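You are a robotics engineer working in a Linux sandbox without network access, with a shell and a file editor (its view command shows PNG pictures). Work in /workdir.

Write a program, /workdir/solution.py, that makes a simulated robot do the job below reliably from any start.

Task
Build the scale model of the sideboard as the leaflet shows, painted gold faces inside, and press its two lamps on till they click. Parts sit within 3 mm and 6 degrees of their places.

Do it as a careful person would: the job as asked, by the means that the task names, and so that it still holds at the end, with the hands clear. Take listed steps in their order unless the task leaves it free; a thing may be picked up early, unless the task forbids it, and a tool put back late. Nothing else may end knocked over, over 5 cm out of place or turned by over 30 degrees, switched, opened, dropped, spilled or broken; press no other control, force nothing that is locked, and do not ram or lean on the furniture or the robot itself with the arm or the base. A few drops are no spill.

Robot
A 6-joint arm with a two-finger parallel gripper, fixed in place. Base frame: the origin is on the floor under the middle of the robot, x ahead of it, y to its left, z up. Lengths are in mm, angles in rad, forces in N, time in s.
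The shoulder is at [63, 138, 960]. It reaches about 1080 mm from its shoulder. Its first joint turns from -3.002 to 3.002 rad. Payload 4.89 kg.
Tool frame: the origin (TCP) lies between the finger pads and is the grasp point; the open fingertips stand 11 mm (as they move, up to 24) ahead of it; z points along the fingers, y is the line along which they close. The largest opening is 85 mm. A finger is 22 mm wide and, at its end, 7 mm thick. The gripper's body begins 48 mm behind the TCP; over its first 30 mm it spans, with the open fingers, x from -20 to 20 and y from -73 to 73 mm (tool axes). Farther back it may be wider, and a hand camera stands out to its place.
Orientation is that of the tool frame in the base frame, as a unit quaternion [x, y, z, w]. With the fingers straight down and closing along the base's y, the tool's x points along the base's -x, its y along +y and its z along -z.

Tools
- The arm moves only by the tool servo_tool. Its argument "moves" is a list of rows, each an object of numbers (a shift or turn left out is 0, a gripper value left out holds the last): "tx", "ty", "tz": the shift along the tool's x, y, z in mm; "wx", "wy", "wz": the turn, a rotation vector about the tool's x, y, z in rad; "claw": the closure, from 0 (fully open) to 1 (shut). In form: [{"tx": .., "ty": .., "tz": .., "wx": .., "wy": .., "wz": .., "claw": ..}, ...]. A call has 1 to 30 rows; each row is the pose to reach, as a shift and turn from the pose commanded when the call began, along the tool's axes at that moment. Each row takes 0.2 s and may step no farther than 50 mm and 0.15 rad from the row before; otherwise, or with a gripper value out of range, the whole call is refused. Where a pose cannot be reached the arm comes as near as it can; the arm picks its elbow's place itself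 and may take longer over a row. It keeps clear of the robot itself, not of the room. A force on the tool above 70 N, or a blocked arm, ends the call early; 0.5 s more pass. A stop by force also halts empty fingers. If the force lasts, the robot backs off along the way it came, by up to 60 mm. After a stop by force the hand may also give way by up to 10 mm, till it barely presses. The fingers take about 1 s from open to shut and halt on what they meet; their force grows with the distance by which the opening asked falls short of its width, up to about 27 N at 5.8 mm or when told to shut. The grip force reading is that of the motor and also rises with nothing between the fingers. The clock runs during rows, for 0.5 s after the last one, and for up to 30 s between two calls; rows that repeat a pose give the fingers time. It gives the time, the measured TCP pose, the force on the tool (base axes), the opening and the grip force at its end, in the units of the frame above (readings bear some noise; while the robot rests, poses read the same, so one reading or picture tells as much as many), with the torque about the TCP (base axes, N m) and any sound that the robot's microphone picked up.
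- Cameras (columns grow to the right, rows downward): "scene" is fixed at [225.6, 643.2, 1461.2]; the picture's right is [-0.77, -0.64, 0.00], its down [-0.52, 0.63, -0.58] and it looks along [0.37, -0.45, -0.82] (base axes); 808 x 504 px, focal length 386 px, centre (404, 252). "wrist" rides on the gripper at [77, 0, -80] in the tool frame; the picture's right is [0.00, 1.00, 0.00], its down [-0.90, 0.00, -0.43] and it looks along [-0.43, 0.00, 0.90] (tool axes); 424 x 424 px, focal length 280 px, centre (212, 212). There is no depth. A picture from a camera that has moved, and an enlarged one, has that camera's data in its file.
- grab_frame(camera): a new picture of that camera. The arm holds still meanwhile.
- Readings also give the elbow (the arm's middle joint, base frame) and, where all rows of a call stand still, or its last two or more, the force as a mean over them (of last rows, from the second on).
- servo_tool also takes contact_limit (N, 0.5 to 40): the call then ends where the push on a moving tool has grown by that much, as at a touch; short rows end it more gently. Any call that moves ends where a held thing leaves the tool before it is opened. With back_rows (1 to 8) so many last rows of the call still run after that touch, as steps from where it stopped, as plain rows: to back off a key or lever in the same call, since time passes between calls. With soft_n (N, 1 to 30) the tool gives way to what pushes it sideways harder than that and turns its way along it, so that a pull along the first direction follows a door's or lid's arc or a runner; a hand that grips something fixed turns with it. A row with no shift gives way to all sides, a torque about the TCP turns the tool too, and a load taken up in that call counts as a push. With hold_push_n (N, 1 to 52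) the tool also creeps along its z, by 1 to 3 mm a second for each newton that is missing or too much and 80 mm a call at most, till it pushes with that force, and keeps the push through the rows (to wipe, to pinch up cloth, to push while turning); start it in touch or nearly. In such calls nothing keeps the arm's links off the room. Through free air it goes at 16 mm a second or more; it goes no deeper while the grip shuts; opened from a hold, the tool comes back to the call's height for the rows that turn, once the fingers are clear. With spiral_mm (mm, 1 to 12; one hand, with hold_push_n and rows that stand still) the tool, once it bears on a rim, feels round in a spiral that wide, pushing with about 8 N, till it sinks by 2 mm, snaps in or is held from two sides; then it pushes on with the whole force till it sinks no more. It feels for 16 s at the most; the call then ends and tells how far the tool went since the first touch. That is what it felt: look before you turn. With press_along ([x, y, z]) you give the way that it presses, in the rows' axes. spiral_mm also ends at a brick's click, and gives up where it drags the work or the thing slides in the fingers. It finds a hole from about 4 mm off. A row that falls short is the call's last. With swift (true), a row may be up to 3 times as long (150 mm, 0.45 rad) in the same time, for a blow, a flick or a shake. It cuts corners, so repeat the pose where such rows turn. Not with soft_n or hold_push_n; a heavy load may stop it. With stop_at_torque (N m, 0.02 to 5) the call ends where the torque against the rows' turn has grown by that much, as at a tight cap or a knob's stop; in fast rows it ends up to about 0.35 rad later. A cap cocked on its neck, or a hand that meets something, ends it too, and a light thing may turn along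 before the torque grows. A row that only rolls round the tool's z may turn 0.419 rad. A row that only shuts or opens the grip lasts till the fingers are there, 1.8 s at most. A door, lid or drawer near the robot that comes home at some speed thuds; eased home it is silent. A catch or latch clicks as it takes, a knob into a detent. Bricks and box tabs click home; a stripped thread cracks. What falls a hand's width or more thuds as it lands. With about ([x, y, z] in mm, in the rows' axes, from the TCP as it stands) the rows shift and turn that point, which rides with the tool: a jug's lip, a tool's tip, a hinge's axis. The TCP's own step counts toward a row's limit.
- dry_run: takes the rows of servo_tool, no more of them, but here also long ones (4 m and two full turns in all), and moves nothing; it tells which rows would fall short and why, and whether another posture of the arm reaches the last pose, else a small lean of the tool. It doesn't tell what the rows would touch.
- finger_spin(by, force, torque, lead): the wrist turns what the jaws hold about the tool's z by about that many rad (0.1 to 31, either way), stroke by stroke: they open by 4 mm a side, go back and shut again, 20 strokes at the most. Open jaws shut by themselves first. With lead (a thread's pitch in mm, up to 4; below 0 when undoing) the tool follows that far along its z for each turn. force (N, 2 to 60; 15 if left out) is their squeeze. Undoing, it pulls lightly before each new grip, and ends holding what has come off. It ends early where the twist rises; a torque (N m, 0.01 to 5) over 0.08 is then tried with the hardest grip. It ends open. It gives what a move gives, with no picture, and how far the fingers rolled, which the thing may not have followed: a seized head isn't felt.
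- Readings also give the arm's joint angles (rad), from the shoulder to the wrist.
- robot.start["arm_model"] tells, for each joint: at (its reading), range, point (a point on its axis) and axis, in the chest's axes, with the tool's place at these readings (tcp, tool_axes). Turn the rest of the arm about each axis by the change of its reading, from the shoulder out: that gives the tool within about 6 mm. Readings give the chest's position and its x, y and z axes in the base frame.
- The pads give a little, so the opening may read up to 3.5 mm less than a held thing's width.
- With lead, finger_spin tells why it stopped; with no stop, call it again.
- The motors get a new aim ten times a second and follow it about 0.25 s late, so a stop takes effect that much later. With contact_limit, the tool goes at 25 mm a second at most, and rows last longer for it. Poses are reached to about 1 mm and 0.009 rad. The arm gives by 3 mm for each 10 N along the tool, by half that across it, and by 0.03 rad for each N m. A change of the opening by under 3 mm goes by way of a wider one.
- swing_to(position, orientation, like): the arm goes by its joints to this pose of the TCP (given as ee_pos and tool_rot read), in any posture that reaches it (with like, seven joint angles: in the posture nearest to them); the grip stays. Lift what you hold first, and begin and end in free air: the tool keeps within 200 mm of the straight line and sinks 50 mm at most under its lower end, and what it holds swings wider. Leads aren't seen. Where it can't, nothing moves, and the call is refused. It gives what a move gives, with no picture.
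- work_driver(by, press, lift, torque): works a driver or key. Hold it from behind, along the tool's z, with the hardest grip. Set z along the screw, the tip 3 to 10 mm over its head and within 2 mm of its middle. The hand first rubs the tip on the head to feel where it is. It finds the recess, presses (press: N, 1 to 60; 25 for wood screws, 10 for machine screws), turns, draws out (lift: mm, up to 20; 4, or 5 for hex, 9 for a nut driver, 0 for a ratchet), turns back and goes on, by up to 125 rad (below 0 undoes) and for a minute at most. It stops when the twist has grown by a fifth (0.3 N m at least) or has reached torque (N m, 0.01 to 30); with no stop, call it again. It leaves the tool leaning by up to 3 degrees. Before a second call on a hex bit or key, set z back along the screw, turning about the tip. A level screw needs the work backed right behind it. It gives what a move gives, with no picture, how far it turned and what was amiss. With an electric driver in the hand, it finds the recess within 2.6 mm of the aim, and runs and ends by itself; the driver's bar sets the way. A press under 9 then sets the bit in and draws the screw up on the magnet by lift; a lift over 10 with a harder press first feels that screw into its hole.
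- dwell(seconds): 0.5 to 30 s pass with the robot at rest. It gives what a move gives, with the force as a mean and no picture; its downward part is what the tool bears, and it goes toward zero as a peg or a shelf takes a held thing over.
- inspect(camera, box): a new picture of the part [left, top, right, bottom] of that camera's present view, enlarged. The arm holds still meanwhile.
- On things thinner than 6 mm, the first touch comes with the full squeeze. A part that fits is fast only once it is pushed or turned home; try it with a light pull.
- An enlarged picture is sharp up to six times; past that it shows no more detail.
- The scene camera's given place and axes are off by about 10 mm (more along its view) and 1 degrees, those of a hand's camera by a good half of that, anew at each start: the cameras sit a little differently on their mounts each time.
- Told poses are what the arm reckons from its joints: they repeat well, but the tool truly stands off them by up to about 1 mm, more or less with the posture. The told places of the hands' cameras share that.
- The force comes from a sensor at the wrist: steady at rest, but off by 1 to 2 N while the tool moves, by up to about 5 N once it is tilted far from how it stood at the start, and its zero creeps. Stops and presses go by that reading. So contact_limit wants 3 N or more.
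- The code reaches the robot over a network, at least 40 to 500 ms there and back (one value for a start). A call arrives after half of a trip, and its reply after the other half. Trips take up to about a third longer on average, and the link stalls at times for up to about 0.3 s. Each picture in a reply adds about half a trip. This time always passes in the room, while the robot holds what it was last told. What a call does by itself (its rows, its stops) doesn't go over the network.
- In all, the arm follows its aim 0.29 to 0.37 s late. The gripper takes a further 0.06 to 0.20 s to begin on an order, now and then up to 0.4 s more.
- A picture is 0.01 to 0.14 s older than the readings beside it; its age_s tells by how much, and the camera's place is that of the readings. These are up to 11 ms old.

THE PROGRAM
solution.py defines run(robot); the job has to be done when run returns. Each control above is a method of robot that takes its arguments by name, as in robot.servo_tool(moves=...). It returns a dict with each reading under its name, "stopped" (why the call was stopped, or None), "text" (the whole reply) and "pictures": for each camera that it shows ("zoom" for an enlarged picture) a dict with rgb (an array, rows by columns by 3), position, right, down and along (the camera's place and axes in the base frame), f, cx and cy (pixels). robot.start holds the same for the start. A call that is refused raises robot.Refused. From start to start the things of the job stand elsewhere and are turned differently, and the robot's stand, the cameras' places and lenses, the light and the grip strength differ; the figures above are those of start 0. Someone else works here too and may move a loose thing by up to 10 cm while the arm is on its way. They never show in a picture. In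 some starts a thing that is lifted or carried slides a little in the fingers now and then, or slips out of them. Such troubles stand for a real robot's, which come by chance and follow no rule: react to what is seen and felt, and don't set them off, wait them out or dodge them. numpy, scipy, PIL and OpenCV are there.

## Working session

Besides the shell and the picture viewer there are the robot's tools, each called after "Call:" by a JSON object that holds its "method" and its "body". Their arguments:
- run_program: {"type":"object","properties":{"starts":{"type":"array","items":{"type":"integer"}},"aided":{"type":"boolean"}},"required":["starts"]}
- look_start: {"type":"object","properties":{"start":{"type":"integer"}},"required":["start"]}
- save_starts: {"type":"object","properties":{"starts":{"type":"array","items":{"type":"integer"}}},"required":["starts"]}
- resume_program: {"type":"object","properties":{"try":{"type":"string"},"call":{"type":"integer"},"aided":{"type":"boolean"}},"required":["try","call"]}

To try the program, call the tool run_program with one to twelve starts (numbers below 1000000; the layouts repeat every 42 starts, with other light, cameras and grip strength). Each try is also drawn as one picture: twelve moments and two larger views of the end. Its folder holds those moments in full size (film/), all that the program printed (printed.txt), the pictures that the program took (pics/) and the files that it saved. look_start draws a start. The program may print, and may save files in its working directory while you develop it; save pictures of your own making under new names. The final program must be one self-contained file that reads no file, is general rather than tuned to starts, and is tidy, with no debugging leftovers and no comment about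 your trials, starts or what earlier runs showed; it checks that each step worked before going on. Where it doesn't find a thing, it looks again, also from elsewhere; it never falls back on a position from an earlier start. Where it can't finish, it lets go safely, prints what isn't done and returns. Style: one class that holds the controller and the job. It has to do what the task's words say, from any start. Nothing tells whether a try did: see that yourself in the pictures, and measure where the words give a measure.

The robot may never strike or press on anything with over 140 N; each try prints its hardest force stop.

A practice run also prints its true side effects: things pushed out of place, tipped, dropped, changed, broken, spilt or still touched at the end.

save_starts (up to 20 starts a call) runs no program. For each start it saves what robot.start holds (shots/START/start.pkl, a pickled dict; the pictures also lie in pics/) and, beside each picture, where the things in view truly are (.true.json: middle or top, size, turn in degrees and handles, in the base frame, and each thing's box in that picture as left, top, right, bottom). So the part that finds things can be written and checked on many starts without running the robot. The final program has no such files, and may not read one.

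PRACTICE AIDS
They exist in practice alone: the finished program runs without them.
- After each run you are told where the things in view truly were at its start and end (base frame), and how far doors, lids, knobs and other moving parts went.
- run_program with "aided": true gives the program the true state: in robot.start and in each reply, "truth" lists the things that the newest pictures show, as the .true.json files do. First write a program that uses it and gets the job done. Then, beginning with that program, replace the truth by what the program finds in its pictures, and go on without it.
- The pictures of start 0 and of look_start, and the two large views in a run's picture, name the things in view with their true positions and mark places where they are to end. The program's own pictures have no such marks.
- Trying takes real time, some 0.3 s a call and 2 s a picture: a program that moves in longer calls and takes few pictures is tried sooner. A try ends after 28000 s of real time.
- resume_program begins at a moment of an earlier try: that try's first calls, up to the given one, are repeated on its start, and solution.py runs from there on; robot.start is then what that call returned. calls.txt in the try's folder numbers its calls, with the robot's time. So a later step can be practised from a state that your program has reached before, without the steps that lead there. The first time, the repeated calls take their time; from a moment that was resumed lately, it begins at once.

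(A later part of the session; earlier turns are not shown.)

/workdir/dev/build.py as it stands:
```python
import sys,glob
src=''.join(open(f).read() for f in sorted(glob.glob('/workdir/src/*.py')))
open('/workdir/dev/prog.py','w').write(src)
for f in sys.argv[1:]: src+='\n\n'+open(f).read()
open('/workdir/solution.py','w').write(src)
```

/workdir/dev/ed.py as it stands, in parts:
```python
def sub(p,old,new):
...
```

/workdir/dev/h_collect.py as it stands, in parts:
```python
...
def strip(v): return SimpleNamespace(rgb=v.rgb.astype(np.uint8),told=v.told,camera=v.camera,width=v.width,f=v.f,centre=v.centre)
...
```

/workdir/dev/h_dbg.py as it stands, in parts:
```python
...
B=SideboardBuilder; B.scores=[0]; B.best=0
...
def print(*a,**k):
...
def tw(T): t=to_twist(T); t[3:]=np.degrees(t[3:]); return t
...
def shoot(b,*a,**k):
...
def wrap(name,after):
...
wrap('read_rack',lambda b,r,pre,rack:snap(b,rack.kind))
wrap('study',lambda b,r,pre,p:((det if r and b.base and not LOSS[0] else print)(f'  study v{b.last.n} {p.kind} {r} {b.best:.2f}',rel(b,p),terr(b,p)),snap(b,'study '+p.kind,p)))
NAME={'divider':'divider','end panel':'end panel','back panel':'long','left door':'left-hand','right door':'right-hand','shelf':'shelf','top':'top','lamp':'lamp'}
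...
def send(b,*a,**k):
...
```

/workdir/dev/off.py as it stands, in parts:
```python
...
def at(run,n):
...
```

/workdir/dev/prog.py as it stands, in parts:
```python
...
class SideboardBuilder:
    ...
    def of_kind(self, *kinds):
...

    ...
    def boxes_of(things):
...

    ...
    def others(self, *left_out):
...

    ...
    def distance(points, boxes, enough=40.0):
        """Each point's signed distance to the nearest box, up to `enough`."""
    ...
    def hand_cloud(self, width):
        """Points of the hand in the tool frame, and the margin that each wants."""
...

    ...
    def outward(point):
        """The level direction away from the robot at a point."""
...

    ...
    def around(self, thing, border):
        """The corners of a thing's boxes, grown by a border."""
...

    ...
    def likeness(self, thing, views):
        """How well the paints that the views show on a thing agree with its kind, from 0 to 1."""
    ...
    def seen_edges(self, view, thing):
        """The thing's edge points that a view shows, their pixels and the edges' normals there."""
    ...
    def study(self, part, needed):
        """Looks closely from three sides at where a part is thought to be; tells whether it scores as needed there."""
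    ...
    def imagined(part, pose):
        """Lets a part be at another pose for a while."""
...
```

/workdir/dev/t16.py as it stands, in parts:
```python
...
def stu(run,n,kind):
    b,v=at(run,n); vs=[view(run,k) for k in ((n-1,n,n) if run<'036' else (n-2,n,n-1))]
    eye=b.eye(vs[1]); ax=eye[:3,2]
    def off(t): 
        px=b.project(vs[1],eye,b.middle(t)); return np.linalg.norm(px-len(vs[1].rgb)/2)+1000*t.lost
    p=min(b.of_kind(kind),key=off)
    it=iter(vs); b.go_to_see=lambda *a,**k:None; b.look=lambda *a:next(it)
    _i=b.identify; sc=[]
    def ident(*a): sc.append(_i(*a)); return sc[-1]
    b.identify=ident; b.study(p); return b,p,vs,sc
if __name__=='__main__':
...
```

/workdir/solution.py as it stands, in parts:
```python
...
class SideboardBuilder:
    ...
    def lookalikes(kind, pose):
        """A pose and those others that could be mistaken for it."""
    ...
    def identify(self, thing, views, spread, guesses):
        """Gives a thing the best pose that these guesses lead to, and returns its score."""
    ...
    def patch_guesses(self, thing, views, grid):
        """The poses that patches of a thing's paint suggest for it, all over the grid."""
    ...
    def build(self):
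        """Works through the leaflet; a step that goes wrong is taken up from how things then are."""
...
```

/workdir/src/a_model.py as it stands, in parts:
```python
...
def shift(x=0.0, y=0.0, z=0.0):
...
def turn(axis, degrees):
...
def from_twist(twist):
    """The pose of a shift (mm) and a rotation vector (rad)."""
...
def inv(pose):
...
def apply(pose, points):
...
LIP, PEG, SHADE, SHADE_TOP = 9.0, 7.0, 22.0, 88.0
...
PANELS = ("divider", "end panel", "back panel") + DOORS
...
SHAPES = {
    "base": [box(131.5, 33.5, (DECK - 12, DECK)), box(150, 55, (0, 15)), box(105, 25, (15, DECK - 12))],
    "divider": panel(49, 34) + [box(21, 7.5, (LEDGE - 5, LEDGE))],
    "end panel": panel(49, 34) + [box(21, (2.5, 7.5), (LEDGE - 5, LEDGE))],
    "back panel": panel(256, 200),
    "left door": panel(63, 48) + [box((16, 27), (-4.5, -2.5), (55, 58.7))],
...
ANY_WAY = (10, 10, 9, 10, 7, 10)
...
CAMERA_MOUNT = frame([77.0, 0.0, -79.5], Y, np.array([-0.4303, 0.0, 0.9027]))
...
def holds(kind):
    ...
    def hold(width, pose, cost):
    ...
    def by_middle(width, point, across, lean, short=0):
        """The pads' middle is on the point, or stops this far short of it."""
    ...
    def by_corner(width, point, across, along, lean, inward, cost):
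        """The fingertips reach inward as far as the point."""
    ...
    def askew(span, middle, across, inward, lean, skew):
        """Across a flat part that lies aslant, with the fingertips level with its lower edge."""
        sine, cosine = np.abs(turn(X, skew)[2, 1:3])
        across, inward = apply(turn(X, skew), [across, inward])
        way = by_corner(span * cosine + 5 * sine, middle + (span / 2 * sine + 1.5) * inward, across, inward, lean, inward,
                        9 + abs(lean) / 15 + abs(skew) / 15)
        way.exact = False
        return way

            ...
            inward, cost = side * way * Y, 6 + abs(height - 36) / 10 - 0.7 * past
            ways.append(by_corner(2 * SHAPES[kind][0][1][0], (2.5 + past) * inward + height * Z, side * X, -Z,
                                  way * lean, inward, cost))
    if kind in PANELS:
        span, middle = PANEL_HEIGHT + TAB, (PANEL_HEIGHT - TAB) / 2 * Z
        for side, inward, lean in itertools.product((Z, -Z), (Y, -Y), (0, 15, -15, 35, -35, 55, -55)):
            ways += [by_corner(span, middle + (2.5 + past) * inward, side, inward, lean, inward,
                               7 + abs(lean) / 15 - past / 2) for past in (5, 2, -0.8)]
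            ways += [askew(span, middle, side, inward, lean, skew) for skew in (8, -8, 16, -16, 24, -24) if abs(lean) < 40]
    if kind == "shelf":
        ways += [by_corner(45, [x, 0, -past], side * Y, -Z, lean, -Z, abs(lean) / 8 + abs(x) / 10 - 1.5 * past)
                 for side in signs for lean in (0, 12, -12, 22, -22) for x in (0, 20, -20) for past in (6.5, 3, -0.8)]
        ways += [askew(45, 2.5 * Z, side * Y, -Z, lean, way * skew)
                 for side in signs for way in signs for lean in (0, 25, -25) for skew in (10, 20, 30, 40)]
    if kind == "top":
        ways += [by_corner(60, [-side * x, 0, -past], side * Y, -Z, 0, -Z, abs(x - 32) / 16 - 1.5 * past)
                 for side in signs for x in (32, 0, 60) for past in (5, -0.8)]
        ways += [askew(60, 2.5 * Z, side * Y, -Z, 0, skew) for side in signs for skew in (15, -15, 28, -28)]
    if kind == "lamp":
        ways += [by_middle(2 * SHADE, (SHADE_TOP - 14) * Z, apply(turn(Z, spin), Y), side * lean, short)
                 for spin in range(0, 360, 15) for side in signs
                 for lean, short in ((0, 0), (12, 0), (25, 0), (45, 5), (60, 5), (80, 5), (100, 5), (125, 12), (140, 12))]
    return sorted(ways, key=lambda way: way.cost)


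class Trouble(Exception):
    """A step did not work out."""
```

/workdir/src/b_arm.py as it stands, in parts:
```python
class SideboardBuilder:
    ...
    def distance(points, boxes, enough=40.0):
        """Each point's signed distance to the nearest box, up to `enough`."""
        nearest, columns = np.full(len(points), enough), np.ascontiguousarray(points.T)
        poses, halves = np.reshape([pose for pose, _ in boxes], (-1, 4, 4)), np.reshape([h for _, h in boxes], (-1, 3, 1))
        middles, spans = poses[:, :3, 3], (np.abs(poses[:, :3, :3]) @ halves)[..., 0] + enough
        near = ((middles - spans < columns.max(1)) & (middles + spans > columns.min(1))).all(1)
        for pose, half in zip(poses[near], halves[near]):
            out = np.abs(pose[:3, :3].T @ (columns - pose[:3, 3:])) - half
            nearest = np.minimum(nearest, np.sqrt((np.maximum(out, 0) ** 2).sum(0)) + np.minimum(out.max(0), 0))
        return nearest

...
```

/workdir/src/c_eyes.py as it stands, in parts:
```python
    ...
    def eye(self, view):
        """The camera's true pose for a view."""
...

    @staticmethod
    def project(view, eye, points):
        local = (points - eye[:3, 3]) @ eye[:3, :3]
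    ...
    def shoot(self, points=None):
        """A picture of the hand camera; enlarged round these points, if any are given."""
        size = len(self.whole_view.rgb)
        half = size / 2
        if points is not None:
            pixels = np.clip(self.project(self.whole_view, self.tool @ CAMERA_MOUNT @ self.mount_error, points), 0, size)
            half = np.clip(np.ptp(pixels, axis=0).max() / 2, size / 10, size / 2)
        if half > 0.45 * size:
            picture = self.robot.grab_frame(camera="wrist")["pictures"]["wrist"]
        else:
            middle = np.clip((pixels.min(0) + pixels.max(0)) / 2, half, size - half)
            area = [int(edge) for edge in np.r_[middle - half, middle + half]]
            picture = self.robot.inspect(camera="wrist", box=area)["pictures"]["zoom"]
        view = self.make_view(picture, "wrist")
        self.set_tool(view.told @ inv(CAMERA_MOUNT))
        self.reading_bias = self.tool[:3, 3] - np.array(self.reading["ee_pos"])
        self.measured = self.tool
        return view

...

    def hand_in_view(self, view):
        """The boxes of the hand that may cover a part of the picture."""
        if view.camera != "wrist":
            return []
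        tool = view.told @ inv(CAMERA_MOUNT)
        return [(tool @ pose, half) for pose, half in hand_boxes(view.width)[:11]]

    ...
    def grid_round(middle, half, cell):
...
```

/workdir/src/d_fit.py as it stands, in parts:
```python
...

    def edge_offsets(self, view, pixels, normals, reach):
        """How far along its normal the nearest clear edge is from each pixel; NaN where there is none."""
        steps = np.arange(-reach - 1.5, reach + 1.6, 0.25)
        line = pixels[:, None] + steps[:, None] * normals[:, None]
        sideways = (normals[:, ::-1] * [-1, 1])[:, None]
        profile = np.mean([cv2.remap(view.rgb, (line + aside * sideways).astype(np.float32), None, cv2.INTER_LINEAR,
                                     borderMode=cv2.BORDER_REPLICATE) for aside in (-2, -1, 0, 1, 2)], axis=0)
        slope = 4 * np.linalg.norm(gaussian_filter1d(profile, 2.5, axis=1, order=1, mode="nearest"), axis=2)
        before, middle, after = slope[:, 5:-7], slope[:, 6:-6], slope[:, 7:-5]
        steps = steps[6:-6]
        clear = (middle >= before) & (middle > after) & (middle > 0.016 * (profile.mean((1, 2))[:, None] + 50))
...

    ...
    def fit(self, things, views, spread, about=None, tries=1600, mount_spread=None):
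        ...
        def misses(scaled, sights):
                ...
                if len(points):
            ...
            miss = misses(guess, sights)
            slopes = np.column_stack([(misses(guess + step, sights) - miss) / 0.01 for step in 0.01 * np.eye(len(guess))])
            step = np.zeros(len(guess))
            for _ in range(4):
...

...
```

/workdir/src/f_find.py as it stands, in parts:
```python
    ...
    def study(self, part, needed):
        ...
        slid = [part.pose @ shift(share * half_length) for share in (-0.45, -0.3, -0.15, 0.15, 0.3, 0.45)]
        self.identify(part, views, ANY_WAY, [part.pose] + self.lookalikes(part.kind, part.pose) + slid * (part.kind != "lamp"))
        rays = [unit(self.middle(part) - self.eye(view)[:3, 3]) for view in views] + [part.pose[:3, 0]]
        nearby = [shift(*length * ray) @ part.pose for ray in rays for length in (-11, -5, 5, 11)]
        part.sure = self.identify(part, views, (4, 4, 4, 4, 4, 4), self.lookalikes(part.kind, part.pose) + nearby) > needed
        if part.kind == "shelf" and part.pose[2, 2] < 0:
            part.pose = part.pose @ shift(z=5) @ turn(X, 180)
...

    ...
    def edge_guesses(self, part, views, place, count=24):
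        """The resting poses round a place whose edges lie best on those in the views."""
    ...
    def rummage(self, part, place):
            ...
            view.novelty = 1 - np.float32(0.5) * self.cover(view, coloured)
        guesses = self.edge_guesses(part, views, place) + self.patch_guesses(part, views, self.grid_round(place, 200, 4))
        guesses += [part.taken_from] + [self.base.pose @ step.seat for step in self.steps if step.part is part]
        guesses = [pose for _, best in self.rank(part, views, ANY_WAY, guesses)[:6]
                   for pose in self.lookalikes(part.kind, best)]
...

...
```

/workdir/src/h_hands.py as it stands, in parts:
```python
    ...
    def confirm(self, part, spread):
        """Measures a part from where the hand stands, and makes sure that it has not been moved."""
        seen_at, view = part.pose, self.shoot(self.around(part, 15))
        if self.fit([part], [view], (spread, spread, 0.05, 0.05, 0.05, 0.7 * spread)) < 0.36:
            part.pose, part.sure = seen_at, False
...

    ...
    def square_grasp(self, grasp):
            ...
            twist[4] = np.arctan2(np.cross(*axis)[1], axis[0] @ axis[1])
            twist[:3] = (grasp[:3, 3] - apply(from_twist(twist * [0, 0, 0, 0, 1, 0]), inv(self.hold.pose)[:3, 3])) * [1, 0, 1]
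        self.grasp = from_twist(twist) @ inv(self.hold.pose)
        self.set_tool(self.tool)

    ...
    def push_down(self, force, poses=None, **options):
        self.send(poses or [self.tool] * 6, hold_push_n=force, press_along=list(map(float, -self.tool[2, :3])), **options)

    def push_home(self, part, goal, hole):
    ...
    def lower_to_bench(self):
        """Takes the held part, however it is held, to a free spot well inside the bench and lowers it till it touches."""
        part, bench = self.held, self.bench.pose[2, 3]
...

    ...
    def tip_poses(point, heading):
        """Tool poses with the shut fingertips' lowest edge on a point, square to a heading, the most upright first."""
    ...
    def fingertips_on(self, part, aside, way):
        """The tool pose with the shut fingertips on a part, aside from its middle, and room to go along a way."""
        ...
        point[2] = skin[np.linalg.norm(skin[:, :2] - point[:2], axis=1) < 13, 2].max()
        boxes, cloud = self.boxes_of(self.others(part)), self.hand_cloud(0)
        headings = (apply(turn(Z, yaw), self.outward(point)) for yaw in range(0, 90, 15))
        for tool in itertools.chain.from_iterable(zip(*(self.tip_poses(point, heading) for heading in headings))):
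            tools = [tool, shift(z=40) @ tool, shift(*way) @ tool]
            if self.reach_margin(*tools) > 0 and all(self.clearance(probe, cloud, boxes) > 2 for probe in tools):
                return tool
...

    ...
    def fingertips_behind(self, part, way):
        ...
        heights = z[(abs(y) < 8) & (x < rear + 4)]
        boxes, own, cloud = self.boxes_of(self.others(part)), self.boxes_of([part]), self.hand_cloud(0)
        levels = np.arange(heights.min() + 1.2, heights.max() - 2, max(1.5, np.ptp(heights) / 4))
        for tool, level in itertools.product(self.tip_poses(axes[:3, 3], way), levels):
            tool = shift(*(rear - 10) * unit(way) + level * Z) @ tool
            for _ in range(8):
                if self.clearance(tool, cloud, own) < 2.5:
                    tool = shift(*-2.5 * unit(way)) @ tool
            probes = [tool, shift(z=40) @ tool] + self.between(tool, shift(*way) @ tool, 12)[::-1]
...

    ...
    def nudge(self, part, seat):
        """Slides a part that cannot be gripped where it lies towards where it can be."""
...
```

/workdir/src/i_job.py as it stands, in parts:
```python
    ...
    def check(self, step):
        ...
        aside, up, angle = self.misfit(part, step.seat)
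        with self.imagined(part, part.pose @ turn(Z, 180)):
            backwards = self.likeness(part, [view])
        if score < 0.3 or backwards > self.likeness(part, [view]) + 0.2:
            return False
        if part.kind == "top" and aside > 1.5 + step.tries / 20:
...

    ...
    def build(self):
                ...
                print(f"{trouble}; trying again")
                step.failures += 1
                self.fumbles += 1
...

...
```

```bash
cd /workdir; python3 - <<'E'
import sys; sys.path.insert(0,'dev')
from ed import *
sub('src/a_model.py','''    """A step did not work out."""
''','''    """A step did not work out. The weight tells how much patience that uses up."""

    def __init__(self, message, weight=1):
        super().__init__(message)
        self.weight = weight
''')
sub('src/i_job.py','step.failures += 1','step.failures += trouble.weight')
sub('src/h_hands.py','''        """Measures a part from where the hand stands, and makes sure that it has not been moved."""
        seen_at, view = part.pose, self.shoot(self.around(part, 15))
''','''        """Measures a part, if it shows from where the hand stands, and makes sure that it has not been moved."""
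        seen_at, view = part.pose, self.shoot(self.around(part, 15))
        if len(self.seen_edges(view, part)[0]) < 45:
            return
''')
sub('src/h_hands.py','''        boxes, cloud = self.boxes_of(self.others(part)), self.hand_cloud(0)
        headings = (apply(turn(Z, yaw), self.outward(point)) for yaw in range(0, 90, 15))
        for tool in itertools.chain.from_iterable(zip(*(self.tip_poses(point, heading) for heading in headings))):
            tools = [tool, shift(z=40) @ tool, shift(*way) @ tool]
''','''        boxes, own, cloud = self.boxes_of(self.others(part)), self.boxes_of([part]), self.hand_cloud(0)
        headings = (apply(turn(Z, yaw), self.outward(point)) for yaw in range(0, 90, 15))
        for tool in itertools.chain.from_iterable(zip(*(self.tip_poses(point, heading) for heading in headings))):
            for _ in range(5):
                tool = shift(z=-self.distance(apply(tool, cloud[0]), own).min()) @ tool
            tools = [tool, shift(z=40) @ tool, shift(*way) @ tool]
''')
sub('src/i_job.py','''        with self.imagined(part, part.pose @ turn(Z, 180)):
            backwards = self.likeness(part, [view])
        if score < 0.3 or backwards > self.likeness(part, [view]) + 0.2:
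''','''        if score < 0.3 or (part.kind in PANELS and self.likeness(part, [view]) < 0.6):
''')
sub('dev/h_dbg.py',"wrap('study',lambda b,r,pre,p:","wrap('study',lambda b,r,pre,p,*a:")
sub('dev/t16.py','b.study(p)','b.study(p,0.36)')
open('dev/h_dbg.py','a').write('''
_adv0=B.advance
def advance0(b,step):
    if time.process_time()>1100: step.tries=99; raise Trouble('dev time limit')
    return _adv0(b,step)
B.advance=advance0
''')
E
python3 dev/build.py; cat > dev/t20.py <<'E'
from off import *
import time
b,v=at('036_start56',20)
p=b.of_kind('divider')[0]; seat=b.steps[0].seat
b.send=lambda *a,**k:None
def touch(tool):
    print('touch',tw(inv(b.base.pose)@tool),'lowest',apply(tool,b.hand_cloud(0)[0])[:,2].min()-b.bench.pose[2,3],tool[2,2]); return 0
b.touch=touch; b.feel=lambda *a:None
t=time.time(); b.nudge(p,seat); print(p.nudges,time.time()-t)
# seen edges in ordinary confirms
import re
for run in ('036_start57','036_start60'):
    out=[]
    for m in re.finditer(r' pre v(\d+) ([\d.]+)',open(f'/workdir/runs/{run}/detail.txt').read()):
        b,v=at(run,int(m[1])); st=[s for s in b.steps if not s.done][0]
        out.append((st.kind[:4],len(b.seen_edges(v,st.part)[0]),float(m[2])))
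    print(out)
# touch poses on seated parts
b,v=at('036_start57',210)
for s in b.steps[:10]:
    s.part.pose=b.base.pose@s.seat
    tool=b.fingertips_on(s.part,0.5*SHAPES[s.kind][0][1][0]*s.part.pose[:3,0],np.zeros(3))
    print(s.kind,tool is not None and (apply(tool,b.hand_cloud(0)[0])[:,2].min()-b.base.pose[2,3]).round(2),end='; ')
E
cd dev; python3 t20.py
```

```text
touch [ 404.7   96.    33.7 -150.6   22.    -5.5] lowest 8.744561807567266 -0.882947592858927
[(array([1029.5,  226.3,  745.9]), array([-0.5, -0.9,  0. ]))] 29.32705044746399
[('divi', 233, 0.67), ('divi', 226, 0.78), ('divi', 261, 0.67), ('divi', 226, 0.71), ('end ', 293, 0.73), ('end ', 199, 0.74), ('end ', 204, 0.7), ('end ', 195, 0.7), ('end ', 206, 0.63), ('end ', 200, 0.69), ('shel', 233, 0.64), ('shel', 231, 0.62), ('shel', 233, 0.62), ('shel', 231, 0.71), ('back', 202, 0.89), ('back', 168, 0.9), ('left', 199, 0.72), ('left', 198, 0.77), ('left', 226, 0.68), ('left', 221, 0.69), ('left', 197, 0.79), ('left', 196, 0.73), ('left', 260, 0.72), ('left', 189, 0.78), ('left', 212, 0.47), ('left', 206, 0.61), ('righ', 197, 0.69), ('righ', 190, 0.78), ('righ', 201, 0.73), ('righ', 188, 0.77), ('top', 176, 0.68), ('top', 123, 0.7), ('lamp', 228, 0.88), ('lamp', 244, 0.77), ('lamp', 302, 0.79), ('lamp', 320, 0.72)]
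[('divi', 165, 0.69), ('divi', 0, 0.0), ('divi', 161, 0.68), ('divi', 2, 0.05), ('divi', 195, 0.7), ('divi', 0, 0.0), ('divi', 164, 0.7), ('divi', 0, 0.0), ('divi', 196, 0.69), ('divi', 0, 0.0), ('divi', 196, 0.72), ('divi', 0, 0.0), ('divi', 164, 0.69), ('divi', 1, 0.0), ('divi', 164, 0.69), ('divi', 1, 0.0), ('divi', 198, 0.71), ('divi', 0, 0.0), ('divi', 196, 0.72), ('divi', 0, 0.0), ('divi', 202, 0.71), ('divi', 0, 0.0), ('divi', 202, 0.7), ('divi', 0, 0.0), ('divi', 199, 0.71), ('divi', 0, 0.0), ('divi', 164, 0.71), ('divi', 0, 0.0), ('divi', 191, 0.72), ('divi', 0, 0.0)]
divider 114.0; end panel 114.0; end panel 114.0; shelf 83.0; shelf 83.0; back panel 114.0; left door 114.0; left door 114.0; right door 114.0; right door 114.0; 
```

```bash
cd /workdir; cat > dev/h_cfg.py <<'E'
DROP_P={}
STOP_AT='end panel'
E
python3 dev/build.py dev/h_dbg.py; python3 dev/replay.py 020_start5 17; tail -3 /tmp/rep/detail.txt; python3 dev/build.py dev/h_dbg.py dev/h_drop.py dev/h_cfg.py
```

```text
 lamp [-293.2 -46.5 0.5 90.7 0.1] False
 divider [433.1 12.2 2.2 -116.4 88.1] False
 base v17 True 0.13 [-0. 0. -0.]
```

Call:
{"method": "run_program", "body": {"starts": [56,60,92,54,59,61], "aided": true}}

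```text
start 56: the program ran to its end; ended at 348 s after 118 calls; force stops 0; side effects: none; picture: runs/037_start56/film.png
truly, at the start (base frame, mm): model end panel middle [896.0, 348.0, 782.0], turned 45.0 degrees; model end panel middle [985.0, 260.0, 782.0], turned -135.0 degrees; model divider middle [1026.0, 222.0, 747.0], turned 144.0 degrees; model shelf middle [824.0, 245.0, 757.0], turned 46.0 degrees; model shelf middle [884.0, 184.0, 757.0], turned 45.0 degrees; long model panel middle [767.0, 541.0, 782.0], turned -45.0 degrees; left-hand model door middle [505.0, 660.0, 782.0], turned -45.0 degrees; left-hand model door middle [515.0, 763.0, 782.0], turned -45.0 degrees; right-hand model door middle [434.0, 731.0, 782.0], turned -45.0 degrees; right-hand model door middle [583.0, 696.0, 782.0], turned -45.0 degrees; model top middle [580.0, 353.0, 751.0], turned 128.0 degrees; model lamp middle [337.0, 769.0, 784.0], turned 139.0 degrees; model lamp middle [368.0, 524.0, 784.0], turned 52.0 degrees; model base middle [675.0, 449.0, 766.0], turned -45.0 degrees
truly, at the end (base frame, mm): model end panel middle [896.0, 348.0, 782.0], turned 45.0 degrees; model end panel middle [985.0, 260.0, 782.0], turned -135.0 degrees; model divider middle [675.0, 449.0, 818.0], turned -134.0 degrees; model shelf middle [824.0, 245.0, 757.0], turned 46.0 degrees; model shelf middle [884.0, 184.0, 757.0], turned 45.0 degrees; long model panel middle [767.0, 541.0, 782.0], turned -45.0 degrees; left-hand model door middle [505.0, 660.0, 782.0], turned -45.0 degrees; left-hand model door middle [515.0, 763.0, 782.0], turned -45.0 degrees; right-hand model door middle [434.0, 731.0, 782.0], turned -45.0 degrees; right-hand model door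 middle [583.0, 696.0, 782.0], turned -45.0 degrees; model top middle [580.0, 353.0, 751.0], turned 128.0 degrees; model lamp middle [337.0, 769.0, 784.0], turned 139.0 degrees; model lamp middle [368.0, 524.0, 784.0], turned 52.0 degrees; model base middle [675.0, 449.0, 766.0], turned -45.0 degrees
 nudge #46
 study v22 divider False 0.21 [422.7 30.8 9.1 -171.5 97.5] true-est [ 0.4 1. -11.1] tilt 98/98
test over
Stopped: the end panel could not be put in its place. Not done: end panel, end panel, shelf, shelf, back panel, left door, left door, right door, righ
JUDGE 0.0 362.5 139.6 321.1 201.2 108.8 185.9 309.0 251.9 365.0 170.8 415.3 270.3
t 347.7 cpu 138 calls 118 pics 45

start 60: the program ran to its end; ended at 263 s after 107 calls; force stops 0; side effects: none; picture: runs/037_start60/film.png
truly, at the start (base frame, mm): model end panel middle [826.0, 419.0, 782.0], turned 45.0 degrees; model end panel middle [914.0, 331.0, 782.0], turned -135.0 degrees; model divider middle [725.0, 653.0, 747.0], turned -123.0 degrees; model shelf middle [750.0, 318.0, 757.0], turned 45.0 degrees; model shelf middle [813.0, 255.0, 757.0], turned 45.0 degrees; long model panel middle [697.0, 612.0, 782.0], turned -45.0 degrees; left-hand model door middle [434.0, 731.0, 782.0], turned -45.0 degrees; left-hand model door middle [445.0, 834.0, 782.0], turned -45.0 degrees; right-hand model door middle [363.0, 802.0, 782.0], turned -45.0 degrees; right-hand model door middle [512.0, 766.0, 782.0], turned -45.0 degrees; model top middle [539.0, 401.0, 751.0], turned -33.0 degrees; model lamp middle [396.0, 581.0, 784.0], turned -90.0 degrees; model lamp middle [377.0, 896.0, 784.0], turned -101.0 degrees
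truly, at the end (base frame, mm): model end panel middle [826.0, 419.0, 782.0], turned 45.0 degrees; model end panel middle [914.0, 331.0, 782.0], turned -135.0 degrees; model divider middle [605.0, 519.0, 818.0], turned -135.0 degrees; model shelf middle [750.0, 318.0, 757.0], turned 45.0 degrees; model shelf middle [813.0, 255.0, 757.0], turned 45.0 degrees; long model panel middle [697.0, 612.0, 782.0], turned -45.0 degrees; left-hand model door middle [434.0, 731.0, 782.0], turned -45.0 degrees; left-hand model door middle [445.0, 834.0, 782.0], turned -45.0 degrees; right-hand model door middle [363.0, 802.0, 782.0], turned -45.0 degrees; right-hand model door middle [512.0, 766.0, 782.0], turned -45.0 degrees; model top middle [539.0, 401.0, 751.0], turned -33.0 degrees; model lamp middle [396.0, 581.0, 784.0], turned -90.0 degrees; model lamp middle [377.0, 896.0, 784.0], turned -101.0 degrees; model base middle [605.0, 520.0, 766.0], turned -45.0 degrees
 nudge #47
test over
Stopped: the end panel could not be put in its place. Not done: end panel, end panel, shelf, shelf, back panel, left door, left door, right door, righ
JUDGE 1.0 362.5 139.6 317.1 197.5 108.8 186.3 309.6 251.1 364.5 171.6 324.6 187.4
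t 263.1 cpu 112 calls 107 pics 42

start 92: the program ran to its end; ended at 221 s after 91 calls; force stops 0; side effects: none; picture: runs/037_start92/film.png
truly, at the start (base frame, mm): model end panel middle [719.0, 384.0, 782.0], turned 45.0 degrees; model end panel middle [808.0, 295.0, 782.0], turned -135.0 degrees; model divider middle [823.0, 227.0, 747.0], turned -95.0 degrees; model shelf middle [643.0, 283.0, 757.0], turned 45.0 degrees; model shelf middle [707.0, 219.0, 757.0], turned 45.0 degrees; long model panel middle [590.0, 576.0, 782.0], turned -45.0 degrees; left-hand model door middle [328.0, 696.0, 782.0], turned -45.0 degrees; left-hand model door middle [339.0, 798.0, 782.0], turned -45.0 degrees; right-hand model door middle [257.0, 767.0, 782.0], turned -45.0 degrees; right-hand model door middle [406.0, 731.0, 782.0], turned -45.0 degrees; model top middle [360.0, 436.0, 751.0], turned -56.0 degrees; model lamp middle [515.0, 868.0, 784.0], turned -11.0 degrees; model lamp middle [159.0, 643.0, 784.0], turned 18.0 degrees
truly, at the end (base frame, mm): model end panel middle [719.0, 384.0, 782.0], turned 45.0 degrees; model end panel middle [808.0, 295.0, 782.0], turned -135.0 degrees; model divider middle [498.0, 484.0, 818.0], turned -135.0 degrees; model shelf middle [643.0, 283.0, 757.0], turned 45.0 degrees; model shelf middle [707.0, 219.0, 757.0], turned 45.0 degrees; long model panel middle [590.0, 576.0, 782.0], turned -45.0 degrees; left-hand model door middle [328.0, 696.0, 782.0], turned -45.0 degrees; left-hand model door middle [339.0, 798.0, 782.0], turned -45.0 degrees; right-hand model door middle [257.0, 767.0, 782.0], turned -45.0 degrees; right-hand model door middle [406.0, 731.0, 782.0], turned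 -45.0 degrees; model top middle [360.0, 436.0, 751.0], turned -56.0 degrees; model lamp middle [515.0, 868.0, 784.0], turned -11.0 degrees; model lamp middle [159.0, 643.0, 784.0], turned 18.0 degrees; model base middle [499.0, 484.0, 766.0], turned -45.0 degrees
test over
Stopped: the end panel could not be put in its place. Not done: end panel, end panel, shelf, shelf, back panel, left door, left door, right door, righ
JUDGE 1.0 361.1 138.5 315.7 196.2 108.2 187.2 310.4 252.1 365.4 180.4 467.4 314.4
t 220.8 cpu 58 calls 91 pics 35

start 54: the program ran to its end; ended at 175 s after 67 calls; force stops 0; side effects: none; picture: runs/037_start54/film.png
truly, at the start (base frame, mm): model end panel middle [826.0, 419.0, 782.0], turned 45.0 degrees; model end panel middle [914.0, 331.0, 782.0], turned -135.0 degrees; model divider middle [883.0, 211.0, 748.0], turned -171.0 degrees; model shelf middle [750.0, 318.0, 757.0], turned 45.0 degrees; model shelf middle [813.0, 255.0, 757.0], turned 45.0 degrees; long model panel middle [697.0, 612.0, 782.0], turned -45.0 degrees; left-hand model door middle [434.0, 731.0, 782.0], turned -45.0 degrees; left-hand model door middle [445.0, 834.0, 782.0], turned -45.0 degrees; right-hand model door middle [363.0, 802.0, 782.0], turned -45.0 degrees; right-hand model door middle [512.0, 766.0, 782.0], turned -45.0 degrees; model top middle [484.0, 441.0, 751.0], turned -61.0 degrees; model lamp middle [607.0, 798.0, 784.0], turned 53.0 degrees; model lamp middle [224.0, 674.0, 784.0], turned -22.0 degrees; model base middle [605.0, 520.0, 766.0], turned -45.0 degrees
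truly, at the end (base frame, mm): model end panel middle [826.0, 419.0, 782.0], turned 45.0 degrees; model end panel middle [914.0, 331.0, 782.0], turned -135.0 degrees; model divider middle [605.0, 519.0, 818.0], turned -135.0 degrees; model shelf middle [750.0, 318.0, 757.0], turned 45.0 degrees; model shelf middle [813.0, 255.0, 757.0], turned 45.0 degrees; long model panel middle [697.0, 612.0, 782.0], turned -45.0 degrees; left-hand model door middle [434.0, 731.0, 782.0], turned -45.0 degrees; left-hand model door middle [445.0, 834.0, 782.0], turned -45.0 degrees; right-hand model door middle [363.0, 802.0, 782.0], turned -45.0 degrees; right-hand model door middle [512.0, 766.0, 782.0], turned -45.0 degrees; model top middle [484.0, 441.0, 751.0], turned -61.0 degrees; model lamp middle [607.0, 798.0, 784.0], turned 53.0 degrees; model lamp middle [224.0, 674.0, 784.0], turned -22.0 degrees; model base middle [605.0, 520.0, 766.0], turned -45.0 degrees
test over
Stopped: the end panel could not be put in its place. Not done: end panel, end panel, shelf, shelf, back panel, left door, left door, right door, righ
JUDGE 1.0 362.5 139.6 317.1 197.5 108.8 186.3 309.6 251.1 364.5 178.3 368.9 253.5
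t 174.7 cpu 45 calls 67 pics 27

start 59: the program ran to its end; ended at 215 s after 89 calls; force stops 0; side effects: none; picture: runs/037_start59/film.png
truly, at the start (base frame, mm): model end panel middle [861.0, 242.0, 782.0], turned 45.0 degrees; model end panel middle [949.0, 154.0, 782.0], turned -135.0 degrees; model divider middle [879.0, -13.0, 747.0], turned 32.0 degrees; model shelf middle [790.0, 145.0, 757.0], turned 44.0 degrees; model shelf middle [845.0, 79.0, 757.0], turned 50.0 degrees; long model panel middle [732.0, 435.0, 782.0], turned -45.0 degrees; left-hand model door middle [470.0, 554.0, 782.0], turned -45.0 degrees; left-hand model door middle [480.0, 657.0, 782.0], turned -45.0 degrees; right-hand model door middle [399.0, 625.0, 782.0], turned -45.0 degrees; right-hand model door middle [547.0, 590.0, 782.0], turned -45.0 degrees; model top middle [551.0, 273.0, 751.0], turned -40.0 degrees; model lamp middle [588.0, 692.0, 784.0], turned 71.0 degrees; model lamp middle [406.0, 428.0, 784.0], turned -92.0 degrees; model base middle [640.0, 343.0, 766.0], turned -45.0 degrees
truly, at the end (base frame, mm): model end panel middle [861.0, 242.0, 782.0], turned 45.0 degrees; model end panel middle [949.0, 154.0, 782.0], turned -135.0 degrees; model divider middle [640.0, 343.0, 818.0], turned -135.0 degrees; model shelf middle [790.0, 145.0, 757.0], turned 44.0 degrees; model shelf middle [845.0, 79.0, 757.0], turned 50.0 degrees; long model panel middle [732.0, 435.0, 782.0], turned -45.0 degrees; left-hand model door middle [470.0, 554.0, 782.0], turned -45.0 degrees; left-hand model door middle [480.0, 657.0, 782.0], turned -45.0 degrees; right-hand model door middle [399.0, 625.0, 782.0], turned -45.0 degrees;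 right-hand model door middle [547.0, 590.0, 782.0], turned -45.0 degrees; model top middle [551.0, 273.0, 751.0], turned -40.0 degrees; model lamp middle [588.0, 692.0, 784.0], turned 71.0 degrees; model lamp middle [406.0, 428.0, 784.0], turned -92.0 degrees; model base middle [640.0, 343.0, 766.0], turned -45.0 degrees
test over
Stopped: the end panel could not be put in its place. Not done: end panel, end panel, shelf, shelf, back panel, left door, left door, right door, righ
JUDGE 0.0 362.5 139.6 317.1 197.0 108.8 185.9 309.0 252.1 365.4 154.1 355.5 208.2
t 214.2 cpu 57 calls 89 pics 36

start 61: the program ran to its end; ended at 205 s after 90 calls; force stops 0; side effects: none; picture: runs/037_start61/film.png
truly, at the start (base frame, mm): model end panel middle [790.0, 313.0, 782.0], turned 45.0 degrees; model end panel middle [879.0, 225.0, 782.0], turned -135.0 degrees; model divider middle [810.0, 415.0, 747.0], turned -161.0 degrees; model shelf middle [714.0, 212.0, 757.0], turned 45.0 degrees; model shelf middle [778.0, 140.0, 757.0], turned 44.0 degrees; long model panel middle [661.0, 506.0, 782.0], turned -45.0 degrees; left-hand model door middle [399.0, 625.0, 782.0], turned -45.0 degrees; left-hand model door middle [409.0, 728.0, 782.0], turned -45.0 degrees; right-hand model door middle [328.0, 696.0, 782.0], turned -45.0 degrees; right-hand model door middle [477.0, 660.0, 782.0], turned -45.0 degrees; model top middle [419.0, 367.0, 751.0], turned 115.0 degrees; model lamp middle [269.0, 529.0, 784.0], turned -74.0 degrees; model lamp middle [332.0, 622.0, 784.0], turned 29.0 degrees
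truly, at the end (base frame, mm): model end panel middle [790.0, 313.0, 782.0], turned 45.0 degrees; model end panel middle [879.0, 225.0, 782.0], turned -135.0 degrees; model divider middle [569.0, 414.0, 818.0], turned -135.0 degrees; model shelf middle [714.0, 212.0, 757.0], turned 45.0 degrees; model shelf middle [778.0, 140.0, 757.0], turned 44.0 degrees; long model panel middle [661.0, 506.0, 782.0], turned -45.0 degrees; left-hand model door middle [399.0, 625.0, 782.0], turned -45.0 degrees; left-hand model door middle [409.0, 728.0, 782.0], turned -45.0 degrees; right-hand model door middle [328.0, 696.0, 782.0], turned -45.0 degrees; right-hand model door middle [477.0, 660.0, 782.0], turned -45.0 degrees; model top middle [419.0, 367.0, 751.0], turned 115.0 degrees; model lamp middle [269.0, 529.0, 784.0], turned -74.0 degrees; model lamp middle [332.0, 622.0, 784.0], turned 29.0 degrees; model base middle [569.0, 414.0, 766.0], turned -45.0 degrees
test over
Stopped: the end panel could not be put in its place. Not done: end panel, end panel, shelf, shelf, back panel, left door, left door, right door, righ
JUDGE 0.0 362.5 139.6 317.1 197.5 108.8 185.9 309.0 250.9 364.1 188.8 424.4 253.8
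t 204.7 cpu 59 calls 90 pics 36
```

```bash
cd /workdir
python3 dev/build.py; awk 'length>120 {print FILENAME":"FNR": "length}' src/*.py | tr '\n' ' '; python3 - <<'E'
import ast,re,collections
src=open('/workdir/solution.py').read(); t=ast.parse(src)
names=collections.Counter(re.findall(r'[A-Za-z_]\w*',src))
for n in ast.walk(t):
    if isinstance(n,ast.FunctionDef):
        if names[n.name]<2: print('unused def',n.name)
        loc=collections.Counter(x.id for x in ast.walk(n) if isinstance(x,ast.Name) and isinstance(x.ctx,ast.Load))
        for x in ast.walk(n):
            if isinstance(x,ast.Name) and isinstance(x.ctx,ast.Store) and not loc[x.id] and x.id!='_': print('unused local',n.name,x.id)
        for a in n.args.args:
            if not loc[a.arg]: print('unused arg',n.name,a.arg)
for n in t.body:
    if isinstance(n,ast.Assign):
        for x in ast.walk(n):
            if isinstance(x,ast.Name) and isinstance(x.ctx,ast.Store) and names[x.id]<2: print('unused const',x.id)
E
cat dev/build.py; wc solution.py
```

```text
src/a_model.py:282: 122 src/a_model.py:307: 123 src/a_model.py:320: 122 src/b_arm.py:66: 122 src/c_eyes.py:26: 121 src/d_fit.py:144: 122 src/f_find.py:11: 127 src/f_find.py:14: 123 src/f_find.py:109: 121 src/h_hands.py:66: 126 src/h_hands.py:108: 122 src/h_hands.py:179: 122 unused arg hand_in_view self
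unused arg edge_offsets self
import sys,glob
src=''.join(open(f).read() for f in sorted(glob.glob('/workdir/src/*.py')))
open('/workdir/dev/prog.py','w').write(src)
for f in sys.argv[1:]: src+='\n\n'+open(f).read()
open('/workdir/solution.py','w').write(src)
  1866  12391 101728 solution.py
```

```bash
cd /workdir; python3 - <<'E'
import sys; sys.path.insert(0,'dev')
from ed import *
A='src/a_model.py'
sub(A,'''        way = by_corner(span * cosine + 5 * sine, middle + (span / 2 * sine + 1.5) * inward, across, inward, lean, inward,
                        9 + abs(lean) / 15 + abs(skew) / 15)
''','''        way = by_corner(span * cosine + 5 * sine, middle + (span / 2 * sine + 1.5) * inward, across, inward, lean,
                        inward, 9 + abs(lean) / 15 + abs(skew) / 15)
''')
sub(A,'''            ways += [askew(span, middle, side, inward, lean, skew) for skew in (8, -8, 16, -16, 24, -24) if abs(lean) < 40]
''','''            if abs(lean) < 40:
                ways += [askew(span, middle, side, inward, lean, skew) for skew in (8, -8, 16, -16, 24, -24)]
''')
sub(A,'''        ways += [by_middle(2 * SHADE, (SHADE_TOP - 14) * Z, apply(turn(Z, spin), Y), side * lean, short)
                 for spin in range(0, 360, 15) for side in signs
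                 for lean, short in ((0, 0), (12, 0), (25, 0), (45, 5), (60, 5), (80, 5), (100, 5), (125, 12), (140, 12))]
''','''        leans = ((0, 0), (12, 0), (25, 0), (45, 5), (60, 5), (80, 5), (100, 5), (125, 12), (140, 12))
        ways += [by_middle(2 * SHADE, (SHADE_TOP - 14) * Z, apply(turn(Z, spin), Y), side * lean, short)
                 for spin in range(0, 360, 15) for side in signs for lean, short in leans]
''')
sub('src/b_arm.py','''        poses, halves = np.reshape([pose for pose, _ in boxes], (-1, 4, 4)), np.reshape([h for _, h in boxes], (-1, 3, 1))
''','''        poses = np.reshape([pose for pose, _ in boxes], (-1, 4, 4))
        halves = np.reshape([half for _, half in boxes], (-1, 3, 1))
''')
sub('src/c_eyes.py','''            pixels = np.clip(self.project(self.whole_view, self.tool @ CAMERA_MOUNT @ self.mount_error, points), 0, size)
''','''            eye = self.tool @ CAMERA_MOUNT @ self.mount_error
            pixels = np.clip(self.project(self.whole_view, eye, points), 0, size)
''')
sub('src/c_eyes.py','''    def hand_in_view(self, view):''','''    @staticmethod
    def hand_in_view(view):''')
sub('src/d_fit.py','''    def edge_offsets(self, view,''','''    @staticmethod
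    def edge_offsets(view,''')
sub('src/d_fit.py','''            slopes = np.column_stack([(misses(guess + step, sights) - miss) / 0.01 for step in 0.01 * np.eye(len(guess))])
''','''            slopes = np.column_stack([misses(guess + step, sights) - miss for step in 0.01 * np.eye(len(guess))]) / 0.01
''')
sub('src/f_find.py','''        self.identify(part, views, ANY_WAY, [part.pose] + self.lookalikes(part.kind, part.pose) + slid * (part.kind != "lamp"))
''','''        slid += [shift(*length * heading) @ part.pose for _, heading in part.nudges[-1:] for length in (-24, -12, 12)]
        guesses = [part.pose] + self.lookalikes(part.kind, part.pose) + slid * (part.kind != "lamp")
        self.identify(part, views, ANY_WAY, guesses)
''')
sub('src/f_find.py','''        nearby = [shift(*length * ray) @ part.pose for ray in rays for length in (-11, -5, 5, 11)]
        part.sure = self.identify(part, views, (4, 4, 4, 4, 4, 4), self.lookalikes(part.kind, part.pose) + nearby) > needed
''','''        guesses = self.lookalikes(part.kind, part.pose)
        guesses += [shift(*length * ray) @ part.pose for ray in rays for length in (-11, -5, 5, 11)]
        part.sure = self.identify(part, views, (4, 4, 4, 4, 4, 4), guesses) > needed
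''')
sub('src/f_find.py','''        guesses = self.edge_guesses(part, views, place) + self.patch_guesses(part, views, self.grid_round(place, 200, 4))
''','''        guesses = self.edge_guesses(part, views, place)
        guesses += self.patch_guesses(part, views, self.grid_round(place, 200, 4))
''')
sub('src/h_hands.py','''            twist[:3] = (grasp[:3, 3] - apply(from_twist(twist * [0, 0, 0, 0, 1, 0]), inv(self.hold.pose)[:3, 3])) * [1, 0, 1]
''','''            foot = apply(turn(Y, np.degrees(twist[4])), inv(self.hold.pose)[:3, 3])
            twist[:3] = (grasp[:3, 3] - foot) * [1, 0, 1]
''')
sub('src/h_hands.py','''        self.send(poses or [self.tool] * 6, hold_push_n=force, press_along=list(map(float, -self.tool[2, :3])), **options)
''','''        down = list(map(float, -self.tool[2, :3]))
        self.send(poses or [self.tool] * 6, hold_push_n=force, press_along=down, **options)
''')
sub('src/h_hands.py','''"""Takes the held part, however it is held, to a free spot well inside the bench and lowers it till it touches."""''','''"""Takes the held part, as it is held, to a free spot well inside the bench and lowers it till it touches."""''')
s=open('dev/build.py').read().replace("src=''.join(open(f).read() for f in","src='\\n'.join(open(f).read().strip('\\n')+'\\n'+'\\n'*f.endswith('a_model.py') for f in"); open('dev/build.py','w').write(s)
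E
python3 dev/build.py; awk 'length>120 {print FILENAME":"FNR": "length}' src/*.py; grep -n -B2 -A1 "^class \|    # -----" solution.py | cut -c1-90 | head -70; python3 dev/build.py dev/h_dbg.py; python3 dev/replay.py 020_start5 17; tail -2 /tmp/rep/detail.txt
```

```text
323-
324-
325:class Trouble(Exception):
326-    """A step did not work out. The weight tells how much patience that uses up."""
--
331-
332-
333:class SideboardBuilder:
334-    """Drives the arm, keeps a model of the bench and does the job."""
--
358-        self.bare_spots = []
359-
360:    # ------------------------------------------------------------------ world model
361-
--
429-                   self.distance(housings, boxes, 120.0).min() - 75)
430-
431:    # ------------------------------------------------------------------ kinematics
432-
--
469-        return unit((point - SHOULDER) * [1, 1, 0])
470-
471:    # ------------------------------------------------------------------ motion
472-
--
583-            raise Trouble(f"the arm was stopped on its way: {stopped}")
584-
585:    # ------------------------------------------------------------------ pictures
586-
--
705-        self.travel(best, None if self.held else OPEN)
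706-
707:    # ------------------------------------------------------------------ finding thing
708-
--
794-        return np.meshgrid(middle[0] + steps, middle[1] + steps)
795-
796:    # ------------------------------------------------------------------ fitting thing
797-
--
960-        return score
961-
962:    # ------------------------------------------------------------------ the first loo
963-
--
1122-        self.things = [thing for thing in self.things if thing.kind]
1123-
1124:    # ------------------------------------------------------------------ finding a pa
1125-
--
1293-        return view
1294-
1295:    # ------------------------------------------------------------------ planning a m
1296-
--
1419-        return None
1420-
1421:    # ------------------------------------------------------------------ taking and p
1422-
--
1626-        self.feel(shift(z=35) @ self.tool, 15)
1627-
1628:    # ------------------------------------------------------------------ working with
1629-
--
1764-        return cv2.pointPolygonTest(cv2.convexHull(safe.astype(np.float32)), tuple(ma
1765-
1766:    # ------------------------------------------------------------------ the job
1767-
 divider [433.1 12.2 2.2 -116.4 88.1] False
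 base v17 True 0.13 [-0. 0. -0.]
```

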